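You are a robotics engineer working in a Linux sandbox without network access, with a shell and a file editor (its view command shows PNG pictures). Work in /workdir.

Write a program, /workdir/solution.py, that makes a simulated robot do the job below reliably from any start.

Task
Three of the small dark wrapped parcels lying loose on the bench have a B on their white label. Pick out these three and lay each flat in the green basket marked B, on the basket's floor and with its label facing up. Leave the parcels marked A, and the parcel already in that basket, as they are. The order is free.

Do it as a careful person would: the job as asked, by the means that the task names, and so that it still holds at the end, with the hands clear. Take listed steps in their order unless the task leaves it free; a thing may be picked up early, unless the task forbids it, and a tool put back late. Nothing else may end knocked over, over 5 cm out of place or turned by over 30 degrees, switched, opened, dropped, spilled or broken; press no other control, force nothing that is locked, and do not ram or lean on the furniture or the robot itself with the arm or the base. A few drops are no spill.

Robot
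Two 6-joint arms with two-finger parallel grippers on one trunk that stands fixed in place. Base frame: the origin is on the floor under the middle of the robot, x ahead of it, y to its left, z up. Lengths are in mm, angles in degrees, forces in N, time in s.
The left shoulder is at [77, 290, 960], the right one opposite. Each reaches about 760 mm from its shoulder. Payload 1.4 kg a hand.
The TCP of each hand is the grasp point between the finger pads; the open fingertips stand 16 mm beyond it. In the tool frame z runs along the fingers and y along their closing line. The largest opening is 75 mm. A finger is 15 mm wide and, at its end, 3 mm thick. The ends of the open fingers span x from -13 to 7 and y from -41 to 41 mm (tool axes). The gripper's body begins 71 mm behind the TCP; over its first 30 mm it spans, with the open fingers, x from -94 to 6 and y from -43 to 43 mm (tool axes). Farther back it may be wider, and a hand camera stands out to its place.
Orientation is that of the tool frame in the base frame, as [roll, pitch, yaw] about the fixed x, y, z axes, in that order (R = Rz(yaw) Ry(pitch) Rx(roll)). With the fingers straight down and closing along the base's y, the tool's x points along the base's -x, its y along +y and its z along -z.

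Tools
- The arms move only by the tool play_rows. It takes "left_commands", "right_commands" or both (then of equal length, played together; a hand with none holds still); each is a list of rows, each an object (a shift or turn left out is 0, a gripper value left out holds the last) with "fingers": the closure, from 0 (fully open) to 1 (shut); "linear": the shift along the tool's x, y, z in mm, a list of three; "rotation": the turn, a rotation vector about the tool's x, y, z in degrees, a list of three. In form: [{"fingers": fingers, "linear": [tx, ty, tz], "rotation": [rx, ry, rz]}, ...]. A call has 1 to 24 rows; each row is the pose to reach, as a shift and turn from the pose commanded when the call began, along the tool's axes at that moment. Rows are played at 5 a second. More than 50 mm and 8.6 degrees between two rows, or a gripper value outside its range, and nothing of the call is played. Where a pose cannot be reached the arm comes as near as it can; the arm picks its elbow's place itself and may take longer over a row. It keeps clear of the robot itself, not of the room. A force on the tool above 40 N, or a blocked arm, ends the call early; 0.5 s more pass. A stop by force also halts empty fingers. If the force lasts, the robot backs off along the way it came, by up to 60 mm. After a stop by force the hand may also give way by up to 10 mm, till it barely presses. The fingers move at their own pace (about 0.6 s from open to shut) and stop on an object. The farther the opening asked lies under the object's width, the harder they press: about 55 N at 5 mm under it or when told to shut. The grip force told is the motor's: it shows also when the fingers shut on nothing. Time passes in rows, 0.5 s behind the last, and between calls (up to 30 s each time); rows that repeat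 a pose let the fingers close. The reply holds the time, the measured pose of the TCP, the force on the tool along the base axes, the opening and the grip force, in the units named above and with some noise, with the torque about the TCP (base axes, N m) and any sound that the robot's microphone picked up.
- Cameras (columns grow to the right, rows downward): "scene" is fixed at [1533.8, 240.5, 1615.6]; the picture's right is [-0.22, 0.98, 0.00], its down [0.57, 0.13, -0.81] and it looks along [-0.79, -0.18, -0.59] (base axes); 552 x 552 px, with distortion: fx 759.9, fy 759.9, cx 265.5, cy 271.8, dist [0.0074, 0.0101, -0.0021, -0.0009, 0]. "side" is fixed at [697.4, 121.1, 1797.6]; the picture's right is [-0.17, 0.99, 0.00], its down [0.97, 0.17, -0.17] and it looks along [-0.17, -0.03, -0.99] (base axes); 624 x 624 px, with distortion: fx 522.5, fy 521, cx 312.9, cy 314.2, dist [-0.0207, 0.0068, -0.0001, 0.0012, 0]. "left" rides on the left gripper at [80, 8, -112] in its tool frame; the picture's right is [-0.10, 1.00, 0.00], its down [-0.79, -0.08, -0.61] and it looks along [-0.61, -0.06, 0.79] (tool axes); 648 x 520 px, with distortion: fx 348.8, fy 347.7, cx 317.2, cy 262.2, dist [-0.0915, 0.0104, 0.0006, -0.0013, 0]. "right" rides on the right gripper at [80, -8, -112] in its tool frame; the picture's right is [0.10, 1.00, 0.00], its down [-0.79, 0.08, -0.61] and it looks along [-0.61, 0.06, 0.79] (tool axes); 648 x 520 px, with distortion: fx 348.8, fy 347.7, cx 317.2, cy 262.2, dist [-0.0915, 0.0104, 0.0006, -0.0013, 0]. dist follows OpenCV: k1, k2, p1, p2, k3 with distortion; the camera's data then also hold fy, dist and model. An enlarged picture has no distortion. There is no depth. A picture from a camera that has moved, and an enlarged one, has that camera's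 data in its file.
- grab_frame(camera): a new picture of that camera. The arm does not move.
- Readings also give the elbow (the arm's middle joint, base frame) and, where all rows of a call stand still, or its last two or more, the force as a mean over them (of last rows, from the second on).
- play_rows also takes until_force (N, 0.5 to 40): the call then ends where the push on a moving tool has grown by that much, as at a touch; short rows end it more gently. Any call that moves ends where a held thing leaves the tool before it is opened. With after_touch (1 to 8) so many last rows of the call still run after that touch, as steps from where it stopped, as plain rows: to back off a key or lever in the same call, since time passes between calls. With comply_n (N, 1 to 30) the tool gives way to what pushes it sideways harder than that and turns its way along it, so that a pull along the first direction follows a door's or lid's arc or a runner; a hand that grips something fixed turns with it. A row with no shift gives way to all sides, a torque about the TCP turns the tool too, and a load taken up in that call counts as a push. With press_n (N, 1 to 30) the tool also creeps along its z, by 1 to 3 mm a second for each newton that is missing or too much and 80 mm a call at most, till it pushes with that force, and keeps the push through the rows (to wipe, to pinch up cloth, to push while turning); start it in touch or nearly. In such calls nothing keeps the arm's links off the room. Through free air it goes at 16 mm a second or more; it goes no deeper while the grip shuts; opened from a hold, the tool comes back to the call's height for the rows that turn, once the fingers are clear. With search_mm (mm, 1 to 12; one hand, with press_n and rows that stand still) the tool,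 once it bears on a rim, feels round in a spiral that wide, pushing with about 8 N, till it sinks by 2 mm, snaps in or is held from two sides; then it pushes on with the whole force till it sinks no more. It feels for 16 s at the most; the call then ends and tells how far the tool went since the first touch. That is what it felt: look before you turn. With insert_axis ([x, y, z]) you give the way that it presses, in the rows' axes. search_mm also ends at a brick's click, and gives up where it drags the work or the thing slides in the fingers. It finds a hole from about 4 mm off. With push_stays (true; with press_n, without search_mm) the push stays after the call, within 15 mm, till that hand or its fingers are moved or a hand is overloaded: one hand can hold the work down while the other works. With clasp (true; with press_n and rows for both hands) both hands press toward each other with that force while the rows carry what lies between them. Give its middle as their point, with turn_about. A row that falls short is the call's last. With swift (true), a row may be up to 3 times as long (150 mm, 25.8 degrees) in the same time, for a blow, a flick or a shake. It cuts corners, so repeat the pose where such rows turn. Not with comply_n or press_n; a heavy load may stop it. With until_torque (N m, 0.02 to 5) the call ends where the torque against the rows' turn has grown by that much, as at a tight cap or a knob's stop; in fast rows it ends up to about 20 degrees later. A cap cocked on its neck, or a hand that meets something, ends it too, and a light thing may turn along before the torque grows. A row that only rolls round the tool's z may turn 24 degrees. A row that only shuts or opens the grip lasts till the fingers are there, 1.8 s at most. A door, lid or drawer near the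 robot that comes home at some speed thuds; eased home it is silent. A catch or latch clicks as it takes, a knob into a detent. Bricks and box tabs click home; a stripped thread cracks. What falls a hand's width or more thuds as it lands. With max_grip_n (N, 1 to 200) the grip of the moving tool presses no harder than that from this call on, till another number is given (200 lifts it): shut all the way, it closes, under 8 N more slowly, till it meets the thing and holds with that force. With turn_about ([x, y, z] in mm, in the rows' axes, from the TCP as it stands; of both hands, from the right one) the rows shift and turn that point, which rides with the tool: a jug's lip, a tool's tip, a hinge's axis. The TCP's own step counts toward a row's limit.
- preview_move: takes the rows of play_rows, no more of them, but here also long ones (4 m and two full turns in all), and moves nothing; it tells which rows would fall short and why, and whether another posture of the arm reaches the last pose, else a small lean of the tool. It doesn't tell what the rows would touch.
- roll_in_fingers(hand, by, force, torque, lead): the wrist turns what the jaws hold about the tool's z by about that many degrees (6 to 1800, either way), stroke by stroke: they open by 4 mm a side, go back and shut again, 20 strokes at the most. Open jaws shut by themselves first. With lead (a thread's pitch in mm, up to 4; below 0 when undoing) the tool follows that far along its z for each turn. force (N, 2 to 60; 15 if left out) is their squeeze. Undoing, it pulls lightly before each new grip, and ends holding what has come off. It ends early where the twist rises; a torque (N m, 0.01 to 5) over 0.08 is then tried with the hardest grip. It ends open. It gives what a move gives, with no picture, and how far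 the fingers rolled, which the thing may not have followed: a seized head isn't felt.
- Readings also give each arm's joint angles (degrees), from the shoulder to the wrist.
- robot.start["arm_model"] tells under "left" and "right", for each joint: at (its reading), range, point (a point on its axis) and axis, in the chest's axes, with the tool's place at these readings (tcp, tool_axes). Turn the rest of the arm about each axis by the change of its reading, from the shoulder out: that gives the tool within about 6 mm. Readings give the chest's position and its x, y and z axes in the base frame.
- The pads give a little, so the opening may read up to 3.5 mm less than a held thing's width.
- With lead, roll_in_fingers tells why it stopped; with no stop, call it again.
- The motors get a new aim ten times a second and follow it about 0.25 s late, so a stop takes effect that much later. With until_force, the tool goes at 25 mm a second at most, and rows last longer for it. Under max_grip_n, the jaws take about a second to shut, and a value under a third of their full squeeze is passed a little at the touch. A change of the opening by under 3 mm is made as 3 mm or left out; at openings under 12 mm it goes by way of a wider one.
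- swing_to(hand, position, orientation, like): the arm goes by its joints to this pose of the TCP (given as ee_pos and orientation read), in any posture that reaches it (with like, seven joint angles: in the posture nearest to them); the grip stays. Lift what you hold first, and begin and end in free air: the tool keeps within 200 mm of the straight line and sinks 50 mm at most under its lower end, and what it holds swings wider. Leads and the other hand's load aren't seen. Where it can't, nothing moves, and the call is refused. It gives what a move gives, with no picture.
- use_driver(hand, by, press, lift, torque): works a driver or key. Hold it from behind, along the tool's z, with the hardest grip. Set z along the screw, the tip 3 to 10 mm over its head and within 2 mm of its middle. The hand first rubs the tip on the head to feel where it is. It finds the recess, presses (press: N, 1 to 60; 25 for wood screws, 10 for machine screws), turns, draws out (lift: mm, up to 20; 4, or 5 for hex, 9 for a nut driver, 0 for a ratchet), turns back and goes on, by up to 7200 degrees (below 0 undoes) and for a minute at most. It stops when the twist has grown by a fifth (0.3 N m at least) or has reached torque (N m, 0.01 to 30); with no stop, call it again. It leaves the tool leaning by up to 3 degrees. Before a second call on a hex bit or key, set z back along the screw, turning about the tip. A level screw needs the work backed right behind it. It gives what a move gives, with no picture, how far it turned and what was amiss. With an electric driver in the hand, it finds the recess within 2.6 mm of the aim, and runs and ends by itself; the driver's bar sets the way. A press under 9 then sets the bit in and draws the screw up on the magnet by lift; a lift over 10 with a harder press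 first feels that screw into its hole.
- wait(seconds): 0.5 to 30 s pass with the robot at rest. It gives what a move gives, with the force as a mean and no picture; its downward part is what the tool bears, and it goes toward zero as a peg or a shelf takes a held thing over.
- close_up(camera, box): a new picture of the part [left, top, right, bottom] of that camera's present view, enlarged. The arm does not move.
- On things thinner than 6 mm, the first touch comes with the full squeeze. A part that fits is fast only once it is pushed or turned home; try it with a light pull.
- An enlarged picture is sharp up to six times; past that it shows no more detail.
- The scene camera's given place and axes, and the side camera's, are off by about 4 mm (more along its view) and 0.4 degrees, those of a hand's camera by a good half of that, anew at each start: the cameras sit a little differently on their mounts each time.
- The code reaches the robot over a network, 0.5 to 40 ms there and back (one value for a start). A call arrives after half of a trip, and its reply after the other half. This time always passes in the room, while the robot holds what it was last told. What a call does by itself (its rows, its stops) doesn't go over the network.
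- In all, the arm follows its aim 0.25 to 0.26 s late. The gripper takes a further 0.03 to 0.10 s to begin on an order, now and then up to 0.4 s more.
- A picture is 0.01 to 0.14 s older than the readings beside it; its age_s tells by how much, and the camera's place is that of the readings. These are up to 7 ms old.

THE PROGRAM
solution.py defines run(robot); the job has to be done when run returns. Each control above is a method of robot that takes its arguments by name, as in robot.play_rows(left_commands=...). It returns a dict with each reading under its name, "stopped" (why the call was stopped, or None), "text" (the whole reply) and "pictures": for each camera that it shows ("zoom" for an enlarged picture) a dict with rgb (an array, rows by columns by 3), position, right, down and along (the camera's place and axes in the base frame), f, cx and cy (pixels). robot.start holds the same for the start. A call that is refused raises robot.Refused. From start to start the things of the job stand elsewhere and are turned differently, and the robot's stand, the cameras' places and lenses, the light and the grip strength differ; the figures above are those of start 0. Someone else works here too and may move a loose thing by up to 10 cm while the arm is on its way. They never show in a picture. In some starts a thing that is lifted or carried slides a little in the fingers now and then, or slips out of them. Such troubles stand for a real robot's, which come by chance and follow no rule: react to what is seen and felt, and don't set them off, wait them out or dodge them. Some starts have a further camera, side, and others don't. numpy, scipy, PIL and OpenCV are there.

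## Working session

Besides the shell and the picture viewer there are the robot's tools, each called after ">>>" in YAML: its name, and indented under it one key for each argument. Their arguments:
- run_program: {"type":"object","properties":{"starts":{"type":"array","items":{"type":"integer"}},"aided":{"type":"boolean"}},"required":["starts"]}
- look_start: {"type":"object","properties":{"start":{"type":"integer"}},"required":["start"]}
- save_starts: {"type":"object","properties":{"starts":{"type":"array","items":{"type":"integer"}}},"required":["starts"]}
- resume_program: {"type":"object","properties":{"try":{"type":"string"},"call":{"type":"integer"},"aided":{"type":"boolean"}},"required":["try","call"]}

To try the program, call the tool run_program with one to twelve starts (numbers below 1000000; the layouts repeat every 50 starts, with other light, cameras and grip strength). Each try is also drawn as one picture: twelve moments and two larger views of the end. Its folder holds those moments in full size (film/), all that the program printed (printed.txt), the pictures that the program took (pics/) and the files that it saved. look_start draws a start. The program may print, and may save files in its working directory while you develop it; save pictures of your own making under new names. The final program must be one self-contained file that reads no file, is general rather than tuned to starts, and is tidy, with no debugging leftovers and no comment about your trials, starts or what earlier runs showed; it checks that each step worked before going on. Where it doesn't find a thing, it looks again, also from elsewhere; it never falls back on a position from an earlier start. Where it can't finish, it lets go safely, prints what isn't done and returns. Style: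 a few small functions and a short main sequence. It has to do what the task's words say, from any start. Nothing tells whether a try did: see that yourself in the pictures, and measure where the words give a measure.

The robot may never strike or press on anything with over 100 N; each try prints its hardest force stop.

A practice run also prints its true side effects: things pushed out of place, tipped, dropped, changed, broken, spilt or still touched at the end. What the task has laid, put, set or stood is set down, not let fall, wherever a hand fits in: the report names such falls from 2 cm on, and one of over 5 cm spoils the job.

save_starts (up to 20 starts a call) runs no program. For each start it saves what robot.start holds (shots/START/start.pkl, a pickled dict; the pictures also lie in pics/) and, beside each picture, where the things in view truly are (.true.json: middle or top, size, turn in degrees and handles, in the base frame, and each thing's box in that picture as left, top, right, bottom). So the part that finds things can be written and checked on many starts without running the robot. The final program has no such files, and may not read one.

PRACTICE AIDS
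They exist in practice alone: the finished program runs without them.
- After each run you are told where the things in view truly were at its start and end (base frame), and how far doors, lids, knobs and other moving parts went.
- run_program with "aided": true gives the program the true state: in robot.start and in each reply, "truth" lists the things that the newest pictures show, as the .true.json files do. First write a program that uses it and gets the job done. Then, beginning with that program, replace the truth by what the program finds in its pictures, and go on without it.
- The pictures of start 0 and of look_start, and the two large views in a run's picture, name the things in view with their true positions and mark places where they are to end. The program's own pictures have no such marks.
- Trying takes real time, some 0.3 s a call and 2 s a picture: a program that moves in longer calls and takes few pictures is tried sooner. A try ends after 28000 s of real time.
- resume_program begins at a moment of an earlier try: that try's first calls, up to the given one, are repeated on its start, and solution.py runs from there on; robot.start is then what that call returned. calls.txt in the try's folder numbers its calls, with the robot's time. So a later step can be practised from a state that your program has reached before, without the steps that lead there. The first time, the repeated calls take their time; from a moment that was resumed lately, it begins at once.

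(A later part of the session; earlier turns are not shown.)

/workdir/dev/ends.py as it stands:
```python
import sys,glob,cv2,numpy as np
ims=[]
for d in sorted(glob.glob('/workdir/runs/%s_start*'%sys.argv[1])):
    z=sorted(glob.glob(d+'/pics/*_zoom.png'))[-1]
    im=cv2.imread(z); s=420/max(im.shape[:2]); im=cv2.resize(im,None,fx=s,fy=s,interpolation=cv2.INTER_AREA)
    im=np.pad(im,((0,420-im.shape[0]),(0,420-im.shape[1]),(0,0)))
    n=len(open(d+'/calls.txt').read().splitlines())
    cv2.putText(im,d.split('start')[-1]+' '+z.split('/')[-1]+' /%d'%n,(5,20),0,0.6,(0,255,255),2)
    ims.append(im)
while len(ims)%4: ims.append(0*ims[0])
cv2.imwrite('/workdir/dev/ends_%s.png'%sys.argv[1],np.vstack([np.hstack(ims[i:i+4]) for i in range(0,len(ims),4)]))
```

```bash
cd /workdir && sed -n 861,1279p solution.py
```

```text
        self.follow(way, 35)

    def park(self):
        pose = SHOULDER[self.side] + (190, 180 * self.outward, 40), tool(30 * self.outward, 10)
        if distance(self.pose()[0], pose[0]) > 50:
            self.travel(pose)

    def fingers(self, opening):
        self.play([{'fingers': 1 - min(opening / OPENING, 1)}] * 3, max_grip_n=GRIP_FORCE)

    def height_over(self, pose):
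        return self.pose()[0][2] - pose[0][2]

    def look(self, basket):
        """A picture from the hand, with the arm's errors brought up to date by it."""
        def placed(error):
            p, R = self.pose(error)
            return p + R @ mount, R @ axes, basket

        view = View(self.robot.grab_frame(camera=self.side)['pictures'][self.side])
        p, R = self.reading()
        mount, axes = (view.p - p) @ R, R.T @ view.R
        view.p, view.R, _ = placed(self.error)
        blobs = [blob for blob in blobs_in(view.green > GREEN)
                 if basket and np.mean(basket.holds(view.cast(blob, (RIM - 30) * UP), 90)) > 0.3]
        edge = green_edge(view, blobs) if blobs else ([], [])
        if len(edge[0]) > 40:
            doubt = self.cov + np.diag(self.DRIFT ** 2)
            error, cov, agree = fit_outline(view, edge, placed, self.error, doubt)
            if agree > max(35, 0.35 * len(edge[0])):
                self.error, self.cov, self.calibrated = error, cov, True
        view.p, view.R, _ = placed(self.error)
        p, R = self.pose()
        view.fingers = np.split(p + hand_points(self.width())[0][:-6] @ R.T, 2)
        return view


# ---------------------------------------------------------------- the bench

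class Bench:
    """What is known of the basket and the parcels."""

    def __init__(self, robot):
        self.robot = robot
        self.arms = [Arm(robot, side) for side in SHOULDER]
        self.camera_errors = {name: None for name in ('scene', 'side') if name in robot.start['pictures']}
        self.basket, self.parcels = None, []
        self.handled = []       # the parcels that have been in a hand, where they left it

    def of(self, *states):
        return [parcel for parcel in self.parcels if parcel.state in states]

    def near(self, parcel):
        return [other for other in self.parcels if other is not parcel and distance(other.p, parcel.p) < 300]

    def arm_for(self, point):
        """The arm on the point's side of the basket."""
        return max(self.arms, key=lambda arm: arm.outward * (point[1] - self.basket.p[1]))

    def swap(self, old, *new):
        self.parcels = [other for other in self.parcels if other is not old] + list(new)

    def note(self, view):
        """Enter the things of a view; returns the parcels marked B that are to be moved, or have been."""
        seen = []
        for counter in find_counters(view):
            old = next((thing for thing in self.of('other') if distance(thing.p, counter.p) < 50), None)
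            if not old or counter.pixels > min(old.pixels, 3500):
                self.swap(old, counter)
        for quad, corners in labels_on_wrappers(view):
            old = next((parcel for parcel in self.parcels
                        if distance(view.cast(quad, parcel.p).mean(0), parcel.p) < 30), None)
            if old in self.of('resident', 'settled'):
                continue
            middle = corners.mean(0)
            inside = self.basket.holds(middle)
            letter = 'B' if old in self.of('released') else read_letter(view, quad)
            if letter != 'B':
                if not inside and (letter == 'A' or not (old or self.handled)):
                    R = spin(2, bearing(corners[1] - corners[0]))
                    self.swap(old, Parcel(middle + 12 * UP, R, (100, 70, 47), None, 'other', letter))
            elif inside and not (old or self.handled):
                size, label = RESIDENT_FORMAT
                found = fit_label(view, quad, size, label, (FLOOR + size[2] - 1) * UP, UP, 1, 0.01)[0]
                self.parcels.append(replace(found, state='resident'))
            else:
                seen += self.note_wanted(view, quad, old, inside)
        return seen

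    def note_wanted(self, view, quad, old, inside):
        """Enter the parcel with this label in the place of the old entry; returns it in a list."""
        laid = old in self.of('released')
        pixels = cv2.contourArea(np.float32(quad)) * (view.p[2] < 1300)
        sure = laid or (old and old.label and old.pixels >= pixels)
        like = old if sure else self.handled[-1] if inside and self.handled else None
        found = identify(view, quad, [(like.size, like.label)] if like else LOOSE_FORMATS,
                         FLOOR if inside else BENCH)
        if not found:
            return []
        found.pixels = old.pixels if sure else pixels * found.flat()
        if found.flat():
            found.R = spin(2, bearing(found.R[:, 0]))
        if laid:
            found.state = 'settled' if found.flat() else 'released'
        self.parcels = [other for other in self.parcels if other.state in ('resident', 'other')
                        or found.gap(other.p[None] - 20 * UP) > 0]
        self.swap(old, found)
        return [found]

    def watch_basket(self, camera):
        """Find the basket with a fixed camera; returns the view, or None where it is not seen."""
        view = View(self.robot.grab_frame(camera=camera)['pictures'][camera])
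        found = find_basket(view, self.basket, self.camera_errors[camera])
        if not found:
            return None
        old, (basket, self.camera_errors[camera]) = self.basket, found
        if not old or distance(basket.p, old.p) + 2 * abs(bearing(basket.R[:, 0] @ old.R)) > 7:
            self.basket = basket
            for parcel in self.of('resident', 'released', 'settled'):
                self.swap(parcel, parcel.carried(-old.p @ old.R, old.R.T).carried(basket.p, basket.R))
        return view

    def scan(self, camera):
        """Read the labels in the basket and on either side of it with a fixed camera."""
        view = self.watch_basket(camera)
        for sideways in (0, -300, 300):
            if view and not self.all_seen():
                middle = self.basket.p + (-20, sideways, BENCH + 30)
                half = 215 * view.K[0, 0] / ((middle - view.p) @ view.R[:, 2])
                box = np.clip(view.project(middle) + [[-half], [half]], 0, view.grey.shape[::-1]).ravel()
                if min(box[2:] - box[:2]) > 40:
                    reply = self.robot.close_up(camera=camera, box=[int(edge) for edge in box])
                    zoom, error = View(reply['pictures']['zoom']), self.camera_errors[camera]
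                    zoom.p, zoom.R = zoom.p + error[:3], turn(error[3:]) @ zoom.R
                    self.note(zoom)

    def peer(self, arm, point, back, height=CARRY + 40):
        """A view of a point from a hand that stands so far back from it."""
        for other in self.arms:
            if other is not arm:
                other.park()
        radial = unit((point - SHOULDER[arm.side]) * (1, 1, 0))
        p = (point - back * radial) * (1, 1, 0) + height * UP
        arm.travel(within_reach(arm, p, tool(bearing(radial)), most=52))
        if arm.width() < 45:
            arm.fingers(OPENING)
        return arm.look(self.basket)

    def seek_basket(self):
        """Look for the basket with the hands."""
        for ahead, arm in product((600, 450, 750), self.arms):
            if found := find_basket(self.peer(arm, np.array([ahead, 0, 0]), 230, CARRY + 80), turn_doubt=3):
                return found[0]
        raise Setback('the basket is not to be seen')

    def ready_arm(self, point):
        """The arm that serves a point, with its errors measured."""
        arm = self.arm_for(point)
        for back in (210, 160, 260):
            if not arm.calibrated:
                self.peer(arm, self.basket.p, back)
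        if not arm.calibrated:
            raise Setback(f'the {arm.side} hand does not see the basket')
        return arm

    def inspect(self, parcel):
        """The parcel as a hand sees it from close by; it is forgotten if it is no longer there."""
        arm, seen = self.ready_arm(parcel.p), None
        for back in (90, 20, 140):
            if not (seen and seen.flat()):
                found = self.note(self.peer(arm, parcel.p, back, CARRY))
                seen = next((each for each in found if distance(each.p, parcel.p) < 35), seen)
        if not seen:
            self.parcels = [other for other in self.parcels if distance(other.p, parcel.p) > 20]
            raise Setback('a parcel is not where it was')
        return seen

    def all_found(self):
        return len(self.of('loose', 'settled')) >= WANTED

    def all_seen(self):
        return self.all_found() and self.of('resident') and not self.of('released')

    def survey(self):
        """Look for all parcels marked B: with the fixed cameras, then if need be with the hands."""
        for camera in self.camera_errors:
            if not self.all_seen():
                for arm in self.arms:
                    arm.park()
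                self.scan(camera)
        self.basket = self.basket or self.seek_basket()
        for point in self.basket.p + SIGHTS:
            if not self.all_seen():
                self.note(self.peer(self.ready_arm(point), point, 120))
        for parcel in self.of('released'):
            if not parcel.flat():
                parcel.state = 'loose'
        if self.all_found():
            self.parcels = self.of('resident', 'settled', 'loose', 'other')
        for parcel in self.of('loose'):
            if parcel.pixels < CLOSE and parcel in self.parcels:
                self.inspect(parcel).pixels += CLOSE

    def find_tumbled(self):
        """A parcel that has been in a hand, if one is missing and lies with no label on top."""
        def spot(near, back, height=CARRY):
            view = self.peer(self.ready_arm(near.p), near.p, back, height)
            self.note(view)
            return None if self.all_found() else find_body(view, near, self.basket, self.parcels)

        if not self.handled:
            return None
        sizes = [parcel.size for parcel in self.of('loose', 'settled')]
        lost = min(reversed(self.handled), key=lambda parcel: sizes.count(parcel.size))
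        for shift in sorted(product((0, -80, 80, -160), (0, -150, 150), [0]), key=np.linalg.norm):
            point = lost.p + shift
            if point[0] > self.basket.p[0] - FRONT and not self.all_found():
                found = spot(replace(lost, p=point), 70, CARRY + 40)
                if found := found and (spot(found, 90) or spot(found, 140) or spot(found, 30)):
                    return found
        return None


# ---------------------------------------------------------------- the job

def job_for(bench, parcel):
    """The arm for a parcel, the parcel, and the grips that are worth trying."""
    arm = bench.arm_for(parcel.p)
    grasps = plan_grasps(arm, parcel, bench.basket, bench.near(parcel))
    least = min(grasp.cost for grasp in grasps)
    return arm, parcel, [grasp for grasp in grasps if grasp.cost < least + 3 and least < TIGHT]


def hover(bench, arm, parcel, pose, height):
    """Bring the hand so high over a pose at the parcel; returns the parcel as seen from there, or None."""
    arm.travel(above(arm, *pose))
    arm.settle(over(arm, pose, height))
    view = arm.look(bench.basket)
    return parcel if parcel.state == 'tumbled' else locate(view, parcel, (16, 16, 8, 3, 3, 10))


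def slide(bench, arm, parcel):
    """Draw a parcel that cannot be gripped where it lies to a better place."""
    (p, R), shift = plan_slide(arm, parcel, bench.basket, bench.near(parcel))
    arm.fingers(0)
    p = p + (hover(bench, arm, parcel, (p, R), 55) or parcel).p - parcel.p
    reach = (p - SHOULDER[arm.side]) * (1, 1, 0)
    press = SLIDE_PRESS * (reach @ reach) / 600 ** 2 * (UP + SPLAY * unit(reach))
    arm.settle(over(arm, (p, R), 20))
    arm.move((p, R))
    arm.move((p - press, R))
    if abs(arm.height_over((p, R))) > 10:
        raise Setback('the fingers did not come to rest on the parcel')
    arm.move((p + shift - press, R))
    arm.move((p + shift + 25 * UP, R))
    parcel.p = parcel.p + shift


def grip(arm, parcel, opening):
    """Shut the fingers on a parcel. If they feel the width of another format, that is its format."""
    arm.fingers(0)
    width, tumbled = arm.width(), parcel.state == 'tumbled'
    if abs(width - parcel.size[1]) > 5 and not (tumbled and abs(width - parcel.size[2]) < 5):
        for size, label in LOOSE_FORMATS:
            if abs(width - size[1]) < 3 and not tumbled:
                parcel.size, parcel.label, parcel.pixels = size, label, np.inf
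        arm.fingers(opening)
        raise Setback('the fingers did not shut to the width of the parcel')


def pick(bench, arm, parcel, grasp):
    """Grip the parcel and lift it; returns it as it lies in the hand."""
    arm.fingers(grasp.opening)
    seen = hover(bench, arm, parcel, grasp.pose, 0.7 * parcel.size[2] + 28)
    if not seen:
        raise Setback('the parcel is not under the hand')
    twist = spin(2, (bearing(seen.R[:, 0]) - bearing(parcel.R[:, 0]) + 90) % 180 - 90)
    pose = seen.p + twist @ (grasp.pose[0] - parcel.p), twist @ grasp.pose[1]
    arm.settle(over(arm, pose, 0.7 * parcel.size[2] + 15))
    for beyond in (2, 10):      # the joints may stick short of their aim
        if arm.height_over(pose) > 5:
            arm.move(over(arm, pose, -beyond))
    if arm.height_over(pose) > 8:
        raise Setback('the fingers did not get down beside the parcel')
    grip(arm, parcel, grasp.opening)
    bench.swap(parcel)
    bench.handled.append(parcel)
    arm.origin = pose
    held, clear = between_pads(seen, *arm.pose()), over(arm, arm.pose(), 40)
    top = plan_lift(arm, clear, held, bench.basket, bench.near(parcel))
    arm.move(clear)
    arm.move(top, 20)
    return held


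def between_pads(parcel, p, R):
    """The parcel in the tool frame, as the shut fingers of a hand at that pose centre and align it."""
    normal = parcel.R[:, 2] @ R
    return replace(parcel, p=(parcel.p - p) @ R * (1, 0, 1), R=spin(1, bearing(normal[[2, 0]])))


def check_hold(bench, arm, held):
    """The held parcel as the hand's camera shows it now; it may have slid between the fingers."""
    view = arm.look(bench.basket)
    p, R = arm.pose()
    found = locate(view, held.carried(p, R), (20, 6, 15, 8, 20, 6))
    return between_pads(found, p, R) if found else held


def let_go(bench, arm):
    """Open the fingers. What lies in the basket may have been disturbed, and is to be seen anew."""
    arm.fingers(arm.width() + RELEASE)
    bench.handled[-1], arm.origin = replace(bench.handled[-1], p=arm.pose()[0]), None
    for parcel in bench.of('settled'):
        parcel.state = 'released'


def place(bench, arm, held, slot):
    """Lower the held parcel till it touches down at the slot, and let go; returns it as it then lies."""
    def still_held():
        if not arm.holding():
            raise Setback('the parcel slipped out')

    for _ in range(3):
        arm.travel(above(arm, *set_down(held, bench.basket, slot)[0]))
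        still_held()
        held = check_hold(bench, arm, held)
        pose, flat, _ = set_down(held, bench.basket, slot)
        for height in (110, 55):
            arm.settle(over(arm, pose, height))
        arm.move(over(arm, pose, -10))
        still_held()
        if arm.height_over(pose) < 10:
            let_go(bench, arm)
            return flat
    raise Setback('the parcel does not get all the way down')


def put_back(bench):
    """After a setback, set down what a hand still holds where it was taken from."""
    for arm in bench.arms:
        if arm.origin and arm.holding():
            arm.travel(above(arm, *arm.origin))
            arm.move(over(arm, arm.origin, -10))
        if arm.origin:
            let_go(bench, arm)


def turn_over(bench, parcel):
    """Let a parcel that lies on its label or its side topple onto another face, at a free spot.

    One that cannot be gripped for that where it lies is only taken there.
    """
    arm, things = bench.arm_for(parcel.p), bench.near(parcel)
    grasp, = plan_grasps(arm, parcel, bench.basket, things, FLIP[:1], parcel.size[0] / 2 - 17)
    if grasp.cost > 2 * TIGHT:
        grasp = min(plan_grasps(arm, parcel, bench.basket, things), key=lambda grasp: grasp.cost)
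    if grasp.cost > 2 * TIGHT:
        return slide(bench, arm, parcel)
    held = pick(bench, arm, parcel, grasp)
    if arm.width() < np.mean(parcel.size[1:]):
        attitude = grasp.lean, -TIP * arm.outward
    else:
        attitude = FLIP[1] if grasp.lean == FLIP[0] else grasp.lean, 0
    slot = plan_spot(arm, held, attitude, bench.basket, bench.parcels)
    if bench.basket.holds(parcel.p, 80):
        p, R = above(arm, *set_down(held, bench.basket, slot)[0])
        arm.travel((p + 60 * UP, R))
    place(bench, arm, held, slot)


def handle_next(bench):
    """Take one loose parcel a step on: into the basket or, first, to where it can be gripped."""
    jobs = [job_for(bench, parcel) for parcel in bench.of('loose')]
    jobs.sort(key=lambda job: (not bench.basket.holds(job[1].p), not job[2], -job[1].size[0]))
    arm, parcel, grasps = job_for(bench, bench.inspect(jobs[0][1]))
    if grasps:
        later = [(*job[:2], job[2] or [plain_grasp(job[1])]) for job in jobs[1:WANTED]]
        things = bench.of('resident', 'released', 'settled')
        grasp, slot, _ = plan_layout([(arm, parcel, grasps), *later], bench.basket, things)
        held = pick(bench, arm, parcel, grasp)
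        bench.parcels.append(place(bench, arm, held, slot))
    elif bench.basket.holds(parcel.p) and parcel.flat():
        parcel.state = 'settled'
    else:
        slide(bench, arm, parcel)


def step(bench):
    """Look round and do what is next; returns whether there was anything to do."""
    put_back(bench)
    bench.survey()
    if tumbled := bench.find_tumbled():
        turn_over(bench, tumbled)
    elif bench.of('loose'):
        handle_next(bench)
    else:
        return False
    return True


def run(robot):
    bench = Bench(robot)
    setbacks = Setback, robot.Refused, ValueError, cv2.error    # the last two: a fit that broke down
    for _ in range(ROUNDS):
        try:
            if not step(bench):
                break
        except setbacks as setback:
            print(f'Trying again: {setback}.')
    with suppress(*setbacks):
        put_back(bench)
        for arm in bench.arms:
            arm.park()
    missing = WANTED - len(bench.of('settled'))
    if missing > 0:
        print(f'Not done: {missing} of the parcels marked B not seen flat and label up in the basket.')
    else:
        print('All parcels marked B lie flat and label up in the basket.')
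```

>>> run_program:
  starts: [40,41,42,43,44,45,46,47,48,49]
  aided: false

```text
start 40: the program ran to its end; ended at 150 s after 103 calls; force stops 0; side effects: none; picture: runs/032_start40/film.png
truly, at the start (base frame, mm): 8 by 4 by 2 cm boxed parcel middle [472.0, 378.0, 762.0], turned -127.0 degrees; basket middle [540.0, 30.0, 800.0], turned -90.0 degrees; 9 by 6 by 3 cm bundled parcel middle [602.0, 237.0, 767.0], turned 6.0 degrees; 11 by 5 by 4 cm bundled parcel middle [355.0, -232.0, 771.0], turned -104.0 degrees; unsealed soft mailer middle [470.0, 618.0, 765.0], turned -90.0 degrees; 13 by 7 by 5 cm bundled parcel middle [625.0, 66.0, 778.0], turned -90.0 degrees
truly, at the end (base frame, mm): 8 by 4 by 2 cm boxed parcel middle [520.0, 69.0, 765.0], turned 111.0 degrees; basket middle [540.0, 30.0, 800.0], turned -90.0 degrees; 9 by 6 by 3 cm bundled parcel middle [551.0, -20.0, 770.0], turned 12.0 degrees; 11 by 5 by 4 cm bundled parcel middle [449.0, -5.0, 775.0], turned -88.0 degrees; unsealed soft mailer middle [470.0, 618.0, 765.0], turned -90.0 degrees; 13 by 6 by 4 cm bundled parcel middle [626.0, -391.0, 772.0], turned -62.0 degrees
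truly, parts that move: parcel counter add key slides from 0 (shut) to 2 (open) mm: -0 at the start, -0 to -0 on the way, -0 at the end; parcel counter clear key slides from 0 (shut) to 2 (open) mm: -0 at the start, -0 to -0 on the way, -0 at the end; label printer print key slides from 0 (shut) to 2 (open) mm: -0 at the start, -0 to -0 on the way, -0 at the end; parcel scale tare button slides from 0 (shut) to 2 (open) mm: -0 at the start, -0 to -0 on the way, -0 at the end; label printer lid turns from 0 (shut) to 105 (open) degrees: -0 at the start, -0 to -0 on the way, -0 at the end
All parcels marked B lie flat and label up in the basket.

start 41: the program ran to its end; ended at 267 s after 183 calls; force stops 0; side effects: none; picture: runs/032_start41/film.png
truly, at the start (base frame, mm): 8 by 4 by 2 cm boxed parcel middle [542.0, 251.0, 762.0], turned -64.0 degrees; basket middle [590.0, -20.0, 800.0], turned -90.0 degrees; 9 by 6 by 3 cm bundled parcel middle [670.0, 280.0, 767.0], turned -70.0 degrees; 11 by 5 by 4 cm bundled parcel middle [492.0, -222.0, 771.0], turned 30.0 degrees; unsealed soft mailer middle [520.0, 568.0, 765.0], turned -90.0 degrees
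truly, at the end (base frame, mm): 8 by 4 by 2 cm boxed parcel middle [503.0, -73.0, 765.0], turned 5.0 degrees; basket middle [590.0, -20.0, 800.0], turned -90.0 degrees; 9 by 6 by 3 cm bundled parcel middle [509.0, 24.0, 770.0], turned -4.0 degrees; 11 by 5 by 4 cm bundled parcel middle [588.0, -55.0, 775.0], turned 91.0 degrees; unsealed soft mailer middle [520.0, 568.0, 765.0], turned -90.0 degrees
truly, parts that move: parcel counter add key slides from 0 (shut) to 2 (open) mm: -0 at the start, -0 to -0 on the way, -0 at the end; parcel counter clear key slides from 0 (shut) to 2 (open) mm: -0 at the start, -0 to -0 on the way, -0 at the end; label printer print key slides from 0 (shut) to 2 (open) mm: -0 at the start, -0 to -0 on the way, -0 at the end; label printer lid turns from 0 (shut) to 105 (open) degrees: -0 at the start, -0 to -0 on the way, -0 at the end; label printer power key slides from 0 (shut) to 2 (open) mm: -0 at the start, -0 to -0 on the way, -0 at the end; parcel scale tare button slides from 0 (shut) to 2 (open) mm: -0 at the start, -0 to -0 on the way, -0 at the end
Trying again: the parcel is not under the hand.
Trying again: a parcel is not where it was.
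Trying again: the parcel slipped out.
Trying again: the parcel slipped out.
All parcels marked B lie flat and label up in the basket.

start 42: the program ran to its end; ended at 143 s after 98 calls; force stops 0; side effects: none; picture: runs/032_start42/film.png
truly, at the start (base frame, mm): 8 by 4 by 2 cm boxed parcel middle [450.0, 375.0, 762.0], turned -155.0 degrees; basket middle [540.0, 30.0, 800.0], turned -90.0 degrees; 9 by 6 by 3 cm bundled parcel middle [516.0, 265.0, 767.0], turned 140.0 degrees; 11 by 5 by 4 cm bundled parcel middle [478.0, -317.0, 771.0], turned 20.0 degrees; unsealed soft mailer middle [470.0, 618.0, 765.0], turned -90.0 degrees
truly, at the end (base frame, mm): 8 by 4 by 2 cm boxed parcel middle [455.0, 50.0, 765.0], turned -171.0 degrees; basket middle [540.0, 30.0, 800.0], turned -90.0 degrees; 9 by 6 by 3 cm bundled parcel middle [459.0, -27.0, 770.0], turned 176.0 degrees; 11 by 5 by 4 cm bundled parcel middle [537.0, 35.0, 775.0], turned 100.0 degrees; unsealed soft mailer middle [470.0, 618.0, 765.0], turned -90.0 degrees; 13 by 6 by 4 cm bundled parcel middle [626.0, -391.0, 772.0], turned -62.0 degrees
truly, parts that move: parcel counter add key slides from 0 (shut) to 2 (open) mm: -0 at the start, -0 to -0 on the way, -0 at the end; parcel counter clear key slides from 0 (shut) to 2 (open) mm: -0 at the start, -0 to -0 on the way, -0 at the end; label printer print key slides from 0 (shut) to 2 (open) mm: -0 at the start, -0 to -0 on the way, -0 at the end
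All parcels marked B lie flat and label up in the basket.

start 43: the program ran to its end; ended at 154 s after 98 calls; force stops 0; side effects: none; picture: runs/032_start43/film.png
truly, at the start (base frame, mm): 8 by 4 by 2 cm boxed parcel middle [463.0, 192.0, 762.0], turned -68.0 degrees; basket middle [590.0, -70.0, 800.0], turned -90.0 degrees; 9 by 6 by 3 cm bundled parcel middle [567.0, 280.0, 767.0], turned 164.0 degrees; 11 by 5 by 4 cm bundled parcel middle [600.0, -305.0, 771.0], turned 99.0 degrees; unsealed soft mailer middle [520.0, 518.0, 765.0], turned -90.0 degrees
truly, at the end (base frame, mm): 8 by 4 by 2 cm boxed parcel middle [510.0, -130.0, 765.0], turned -6.0 degrees; basket middle [591.0, -69.0, 800.0], turned -90.0 degrees; 9 by 6 by 3 cm bundled parcel middle [521.0, -31.0, 770.0], turned 170.0 degrees; 11 by 5 by 4 cm bundled parcel middle [590.0, -108.0, 775.0], turned -101.0 degrees; unsealed soft mailer middle [520.0, 518.0, 765.0], turned -90.0 degrees
truly, parts that move: parcel counter add key slides from 0 (shut) to 2 (open) mm: -0 at the start, -0 to -0 on the way, -0 at the end; parcel counter clear key slides from 0 (shut) to 2 (open) mm: -0 at the start, -0 to -0 on the way, -0 at the end; label printer power key slides from 0 (shut) to 2 (open) mm: -0 at the start, -0 to -0 on the way, -0 at the end; label printer lid turns from 0 (shut) to 105 (open) degrees: -0 at the start, -0 to -0 on the way, -0 at the end; label printer print key slides from 0 (shut) to 2 (open) mm: -0 at the start, -0 to -0 on the way, -0 at the end
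All parcels marked B lie flat and label up in the basket.

start 44: the program ran to its end; ended at 149 s after 100 calls; force stops 0; side effects: none; picture: runs/032_start44/film.png
truly, at the start (base frame, mm): 8 by 4 by 2 cm boxed parcel middle [508.0, 342.0, 762.0], turned 30.0 degrees; basket middle [590.0, -20.0, 800.0], turned -90.0 degrees; 9 by 6 by 3 cm bundled parcel middle [582.0, 229.0, 767.0], turned -50.0 degrees; 11 by 5 by 4 cm bundled parcel middle [541.0, -382.0, 771.0], turned 115.0 degrees; 13 by 7 by 5 cm bundled parcel middle [675.0, 16.0, 778.0], turned -90.0 degrees
truly, at the end (base frame, mm): 8 by 4 by 2 cm boxed parcel middle [500.0, 17.0, 765.0], turned -7.0 degrees; basket middle [590.0, -20.0, 800.0], turned -90.0 degrees; 9 by 6 by 3 cm bundled parcel middle [518.0, -60.0, 770.0], turned 5.0 degrees; 11 by 5 by 4 cm bundled parcel middle [587.0, -22.0, 775.0], turned -83.0 degrees; unsealed soft mailer middle [520.0, 568.0, 765.0], turned -90.0 degrees
truly, parts that move: parcel counter add key slides from 0 (shut) to 2 (open) mm: -0 at the start, -0 to -0 on the way, -0 at the end; parcel counter clear key slides from 0 (shut) to 2 (open) mm: -0 at the start, -0 to -0 on the way, -0 at the end; label printer print key slides from 0 (shut) to 2 (open) mm: -0 at the start, -0 to -0 on the way, -0 at the end; label printer power key slides from 0 (shut) to 2 (open) mm: -0 at the start, -0 to -0 on the way, -0 at the end; parcel scale tare button slides from 0 (shut) to 2 (open) mm: -0 at the start, -0 to -0 on the way, -0 at the end; label printer lid turns from 0 (shut) to 105 (open) degrees: -0 at the start, -0 to -0 on the way, -0 at the end
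All parcels marked B lie flat and label up in the basket.

start 45: the program ran to its end; ended at 173 s after 114 calls; force stops 0; side effects: none; picture: runs/032_start45/film.png
truly, at the start (base frame, mm): 8 by 4 by 2 cm boxed parcel middle [513.0, 256.0, 762.0], turned 92.0 degrees; basket middle [590.0, -20.0, 800.0], turned -90.0 degrees; 9 by 6 by 3 cm bundled parcel middle [659.0, 287.0, 767.0], turned -30.0 degrees; 11 by 5 by 4 cm bundled parcel middle [585.0, -295.0, 771.0], turned 162.0 degrees; unsealed soft mailer middle [520.0, 568.0, 765.0], turned -90.0 degrees
truly, at the end (base frame, mm): 8 by 4 by 2 cm boxed parcel middle [515.0, 24.0, 765.0], turned 103.0 degrees; basket middle [590.0, -20.0, 800.0], turned -90.0 degrees; 9 by 6 by 3 cm bundled parcel middle [513.0, -72.0, 770.0], turned -6.0 degrees; 11 by 5 by 4 cm bundled parcel middle [587.0, -51.0, 775.0], turned -98.0 degrees; unsealed soft mailer middle [520.0, 568.0, 765.0], turned -90.0 degrees
truly, parts that move: parcel counter add key slides from 0 (shut) to 2 (open) mm: -0 at the start, -0 to -0 on the way, -0 at the end; parcel counter clear key slides from 0 (shut) to 2 (open) mm: -0 at the start, -0 to -0 on the way, -0 at the end; label printer print key slides from 0 (shut) to 2 (open) mm: -0 at the start, -0 to -0 on the way, -0 at the end; label printer lid turns from 0 (shut) to 105 (open) degrees: -0 at the start, -0 to -0 on the way, -0 at the end; label printer power key slides from 0 (shut) to 2 (open) mm: -0 at the start, -0 to -0 on the way, -0 at the end; parcel scale tare button slides from 0 (shut) to 2 (open) mm: -0 at the start, -0 to -0 on the way, -0 at the end
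Trying again: the parcel is not under the hand.
Trying again: a parcel is not where it was.
All parcels marked B lie flat and label up in the basket.

start 46: the program ran to its end; ended at 183 s after 124 calls; force stops 0; side effects: none; picture: runs/032_start46/film.png
truly, at the start (base frame, mm): 8 by 4 by 2 cm boxed parcel middle [518.0, 254.0, 762.0], turned -75.0 degrees; basket middle [640.0, -70.0, 800.0], turned -90.0 degrees; 9 by 6 by 3 cm bundled parcel middle [623.0, 204.0, 767.0], turned -111.0 degrees; 11 by 5 by 4 cm bundled parcel middle [648.0, -330.0, 771.0], turned 99.0 degrees; unsealed soft mailer middle [570.0, 518.0, 765.0], turned -90.0 degrees
truly, at the end (base frame, mm): 8 by 4 by 2 cm boxed parcel middle [537.0, -122.0, 765.0], turned 1.0 degrees; basket middle [640.0, -70.0, 800.0], turned -90.0 degrees; 9 by 6 by 3 cm bundled parcel middle [559.0, -36.0, 770.0], turned 163.0 degrees; 11 by 5 by 4 cm bundled parcel middle [630.0, -110.0, 775.0], turned -93.0 degrees; unsealed soft mailer middle [570.0, 518.0, 765.0], turned -90.0 degrees
truly, parts that move: parcel counter add key slides from 0 (shut) to 2 (open) mm: -0 at the start, -0 to -0 on the way, -0 at the end; parcel counter clear key slides from 0 (shut) to 2 (open) mm: -0 at the start, -0 to -0 on the way, -0 at the end; label printer print key slides from 0 (shut) to 2 (open) mm: -0 at the start, -0 to -0 on the way, -0 at the end; parcel scale tare button slides from 0 (shut) to 2 (open) mm: -0 at the start, -0 to -0 on the way, -0 at the end; label printer lid turns from 0 (shut) to 105 (open) degrees: -0 at the start, -0 to -0 on the way, -0 at the end; label printer power key slides from 0 (shut) to 2 (open) mm: -0 at the start, -0 to -0 on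 the way, -0 at the end; top pedestal drawer slides from 0 (shut) to 455 (open) mm: 0 at the start, 0 to 0 on the way, 0 at the end
Trying again: the parcel is not under the hand.
Trying again: a parcel is not where it was.
All parcels marked B lie flat and label up in the basket.

start 47: the program ran to its end; ended at 243 s after 158 calls; force stops 0; side effects: none; picture: runs/032_start47/film.png
truly, at the start (base frame, mm): 8 by 4 by 2 cm boxed parcel middle [440.0, 195.0, 762.0], turned -38.0 degrees; basket middle [540.0, -20.0, 800.0], turned -90.0 degrees; 9 by 6 by 3 cm bundled parcel middle [591.0, 265.0, 767.0], turned 77.0 degrees; 11 by 5 by 4 cm bundled parcel middle [461.0, -269.0, 771.0], turned 103.0 degrees; 13 by 7 by 5 cm bundled parcel middle [625.0, 16.0, 778.0], turned -90.0 degrees
truly, at the end (base frame, mm): 8 by 4 by 2 cm boxed parcel middle [467.0, -69.0, 765.0], turned 0.0 degrees; basket middle [540.0, -20.0, 800.0], turned -90.0 degrees; 9 by 6 by 3 cm bundled parcel middle [461.0, 28.0, 770.0], turned 1.0 degrees; 11 by 5 by 4 cm bundled parcel middle [537.0, -52.0, 775.0], turned -93.0 degrees; unsealed soft mailer middle [470.0, 568.0, 765.0], turned -90.0 degrees; 13 by 6 by 4 cm bundled parcel middle [626.0, -441.0, 772.0], turned -62.0 degrees
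truly, parts that move: parcel counter add key slides from 0 (shut) to 2 (open) mm: -0 at the start, -0 to -0 on the way, -0 at the end; parcel counter clear key slides from 0 (shut) to 2 (open) mm: -0 at the start, -0 to -0 on the way, -0 at the end; label printer print key slides from 0 (shut) to 2 (open) mm: -0 at the start, -0 to -0 on the way, -0 at the end; label printer power key slides from 0 (shut) to 2 (open) mm: -0 at the start, -0 to -0 on the way, -0 at the end; label printer lid turns from 0 (shut) to 105 (open) degrees: -0 at the start, -0 to -0 on the way, -0 at the end; parcel scale tare button slides from 0 (shut) to 2 (open) mm: -0 at the start, -0 to -0 on the way, -0 at the end
Trying again: the parcel does not get all the way down.
All parcels marked B lie flat and label up in the basket.

start 48: the program ran to its end; ended at 157 s after 102 calls; force stops 0; side effects: none; picture: runs/032_start48/film.png
truly, at the start (base frame, mm): 8 by 4 by 2 cm boxed parcel middle [452.0, 323.0, 762.0], turned -126.0 degrees; basket middle [640.0, -20.0, 800.0], turned -90.0 degrees; 9 by 6 by 3 cm bundled parcel middle [614.0, 293.0, 767.0], turned -132.0 degrees; 11 by 5 by 4 cm bundled parcel middle [505.0, -295.0, 771.0], turned -74.0 degrees
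truly, at the end (base frame, mm): 8 by 4 by 2 cm boxed parcel middle [567.0, -78.0, 765.0], turned 178.0 degrees; basket middle [640.0, -20.0, 800.0], turned -90.0 degrees; 9 by 6 by 3 cm bundled parcel middle [570.0, 19.0, 770.0], turned 172.0 degrees; 11 by 5 by 4 cm bundled parcel middle [633.0, -53.0, 775.0], turned 87.0 degrees; unsealed soft mailer middle [570.0, 568.0, 765.0], turned -90.0 degrees
truly, parts that move: parcel counter add key slides from 0 (shut) to 2 (open) mm: -0 at the start, -0 to -0 on the way, -0 at the end; parcel counter clear key slides from 0 (shut) to 2 (open) mm: -0 at the start, -0 to -0 on the way, -0 at the end; label printer power key slides from 0 (shut) to 2 (open) mm: -0 at the start, -0 to -0 on the way, -0 at the end; label printer print key slides from 0 (shut) to 2 (open) mm: -0 at the start, -0 to -0 on the way, -0 at the end; label printer lid turns from 0 (shut) to 105 (open) degrees: -0 at the start, -0 to -0 on the way, -0 at the end; top pedestal drawer slides from 0 (shut) to 455 (open) mm: 0 at the start, 0 to 0 on the way, 0 at the end
All parcels marked B lie flat and label up in the basket.

start 49: the program ran to its end; ended at 181 s after 115 calls; force stops 0; side effects: none; picture: runs/032_start49/film.png
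truly, at the start (base frame, mm): 8 by 4 by 2 cm boxed parcel middle [494.0, 319.0, 762.0], turned 142.0 degrees; basket middle [590.0, -20.0, 800.0], turned -90.0 degrees; 9 by 6 by 3 cm bundled parcel middle [668.0, 328.0, 767.0], turned 74.0 degrees; 11 by 5 by 4 cm bundled parcel middle [592.0, -238.0, 771.0], turned -50.0 degrees; unsealed soft mailer middle [520.0, 568.0, 765.0], turned -90.0 degrees
truly, at the end (base frame, mm): 8 by 4 by 2 cm boxed parcel middle [588.0, 21.0, 765.0], turned 107.0 degrees; basket middle [590.0, -21.0, 800.0], turned -90.0 degrees; 9 by 6 by 3 cm bundled parcel middle [508.0, 6.0, 770.0], turned -72.0 degrees; 11 by 5 by 4 cm bundled parcel middle [531.0, -64.0, 775.0], turned 4.0 degrees; unsealed soft mailer middle [520.0, 568.0, 765.0], turned -90.0 degrees
truly, parts that move: parcel counter add key slides from 0 (shut) to 2 (open) mm: -0 at the start, -0 to -0 on the way, -0 at the end; parcel counter clear key slides from 0 (shut) to 2 (open) mm: -0 at the start, -0 to -0 on the way, -0 at the end; label printer print key slides from 0 (shut) to 2 (open) mm: -0 at the start, -0 to -0 on the way, -0 at the end; label printer power key slides from 0 (shut) to 2 (open) mm: -0 at the start, -0 to -0 on the way, -0 at the end; label printer lid turns from 0 (shut) to 105 (open) degrees: -0 at the start, -0 to -0 on the way, -0 at the end; top pedestal drawer slides from 0 (shut) to 455 (open) mm: 0 at the start, 0 to 0 on the way, 0 at the end; parcel scale tare button slides from 0 (shut) to 2 (open) mm: -0 at the start, -0 to -0 on the way, -0 at the end
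All parcels marked B lie flat and label up in the basket.
```

```bash
cd /workdir && python3 dev/ends.py 032 && cut -c1-200 runs/032_start47/calls.txt | sed -n 25,110p
```

```text
25 38.7 s play_rows
26 39.5 s play_rows
27 41.4 s play_rows
28 43.8 s play_rows
29 45.5 s play_rows
30 47.1 s play_rows
31 52.4 s play_rows
32 52.5 s grab_frame
33 53.9 s play_rows
34 55.0 s play_rows
35 56.4 s play_rows
36 57.1 s play_rows
37 57.9 s play_rows
38 60.9 s play_rows
39 63.3 s play_rows
40 64.8 s play_rows
41 65.7 s play_rows
42 65.7 s grab_frame
43 67.4 s play_rows
44 68.3 s play_rows
45 69.7 s play_rows
46 70.4 s play_rows
47 71.2 s play_rows
48 74.3 s play_rows
49 76.8 s play_rows
50 78.5 s play_rows
51 79.2 s play_rows
52 79.3 s grab_frame
53 80.8 s play_rows
54 81.9 s play_rows
55 82.6 s play_rows
56 84.0 s play_rows
57 84.7 s play_rows
58 85.5 s play_rows
59 88.5 s play_rows
60 91.2 s play_rows
61 92.7 s play_rows
62 98.1 s play_rows
63 102.8 s play_rows
64 104.2 s play_rows
65 106.3 s play_rows
66 107.9 s play_rows
67 110.4 s play_rows
68 110.5 s grab_frame
69 110.5 s close_up
70 110.7 s close_up
71 113.0 s play_rows
72 113.0 s grab_frame
73 114.6 s play_rows
74 114.7 s grab_frame
75 119.7 s play_rows
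76 122.2 s play_rows
77 124.0 s play_rows
78 124.7 s play_rows
79 125.5 s play_rows
80 125.5 s grab_frame
81 126.5 s play_rows
82 127.2 s play_rows
83 128.0 s play_rows
84 130.1 s play_rows
85 132.5 s play_rows
86 134.2 s play_rows
87 136.0 s play_rows
88 141.1 s play_rows
89 141.2 s grab_frame
90 142.4 s play_rows
91 143.5 s play_rows
92 144.3 s play_rows
93 145.6 s play_rows
94 146.4 s play_rows
95 147.1 s play_rows
96 149.7 s play_rows
97 151.0 s play_rows
98 153.0 s play_rows
99 154.5 s play_rows
100 159.1 s play_rows
101 159.1 s grab_frame
102 159.2 s close_up
103 162.4 s play_rows
104 162.5 s grab_frame
105 166.0 s play_rows
106 168.9 s play_rows
107 170.9 s play_rows
108 171.6 s play_rows
109 172.4 s play_rows
110 172.4 s grab_frame
```

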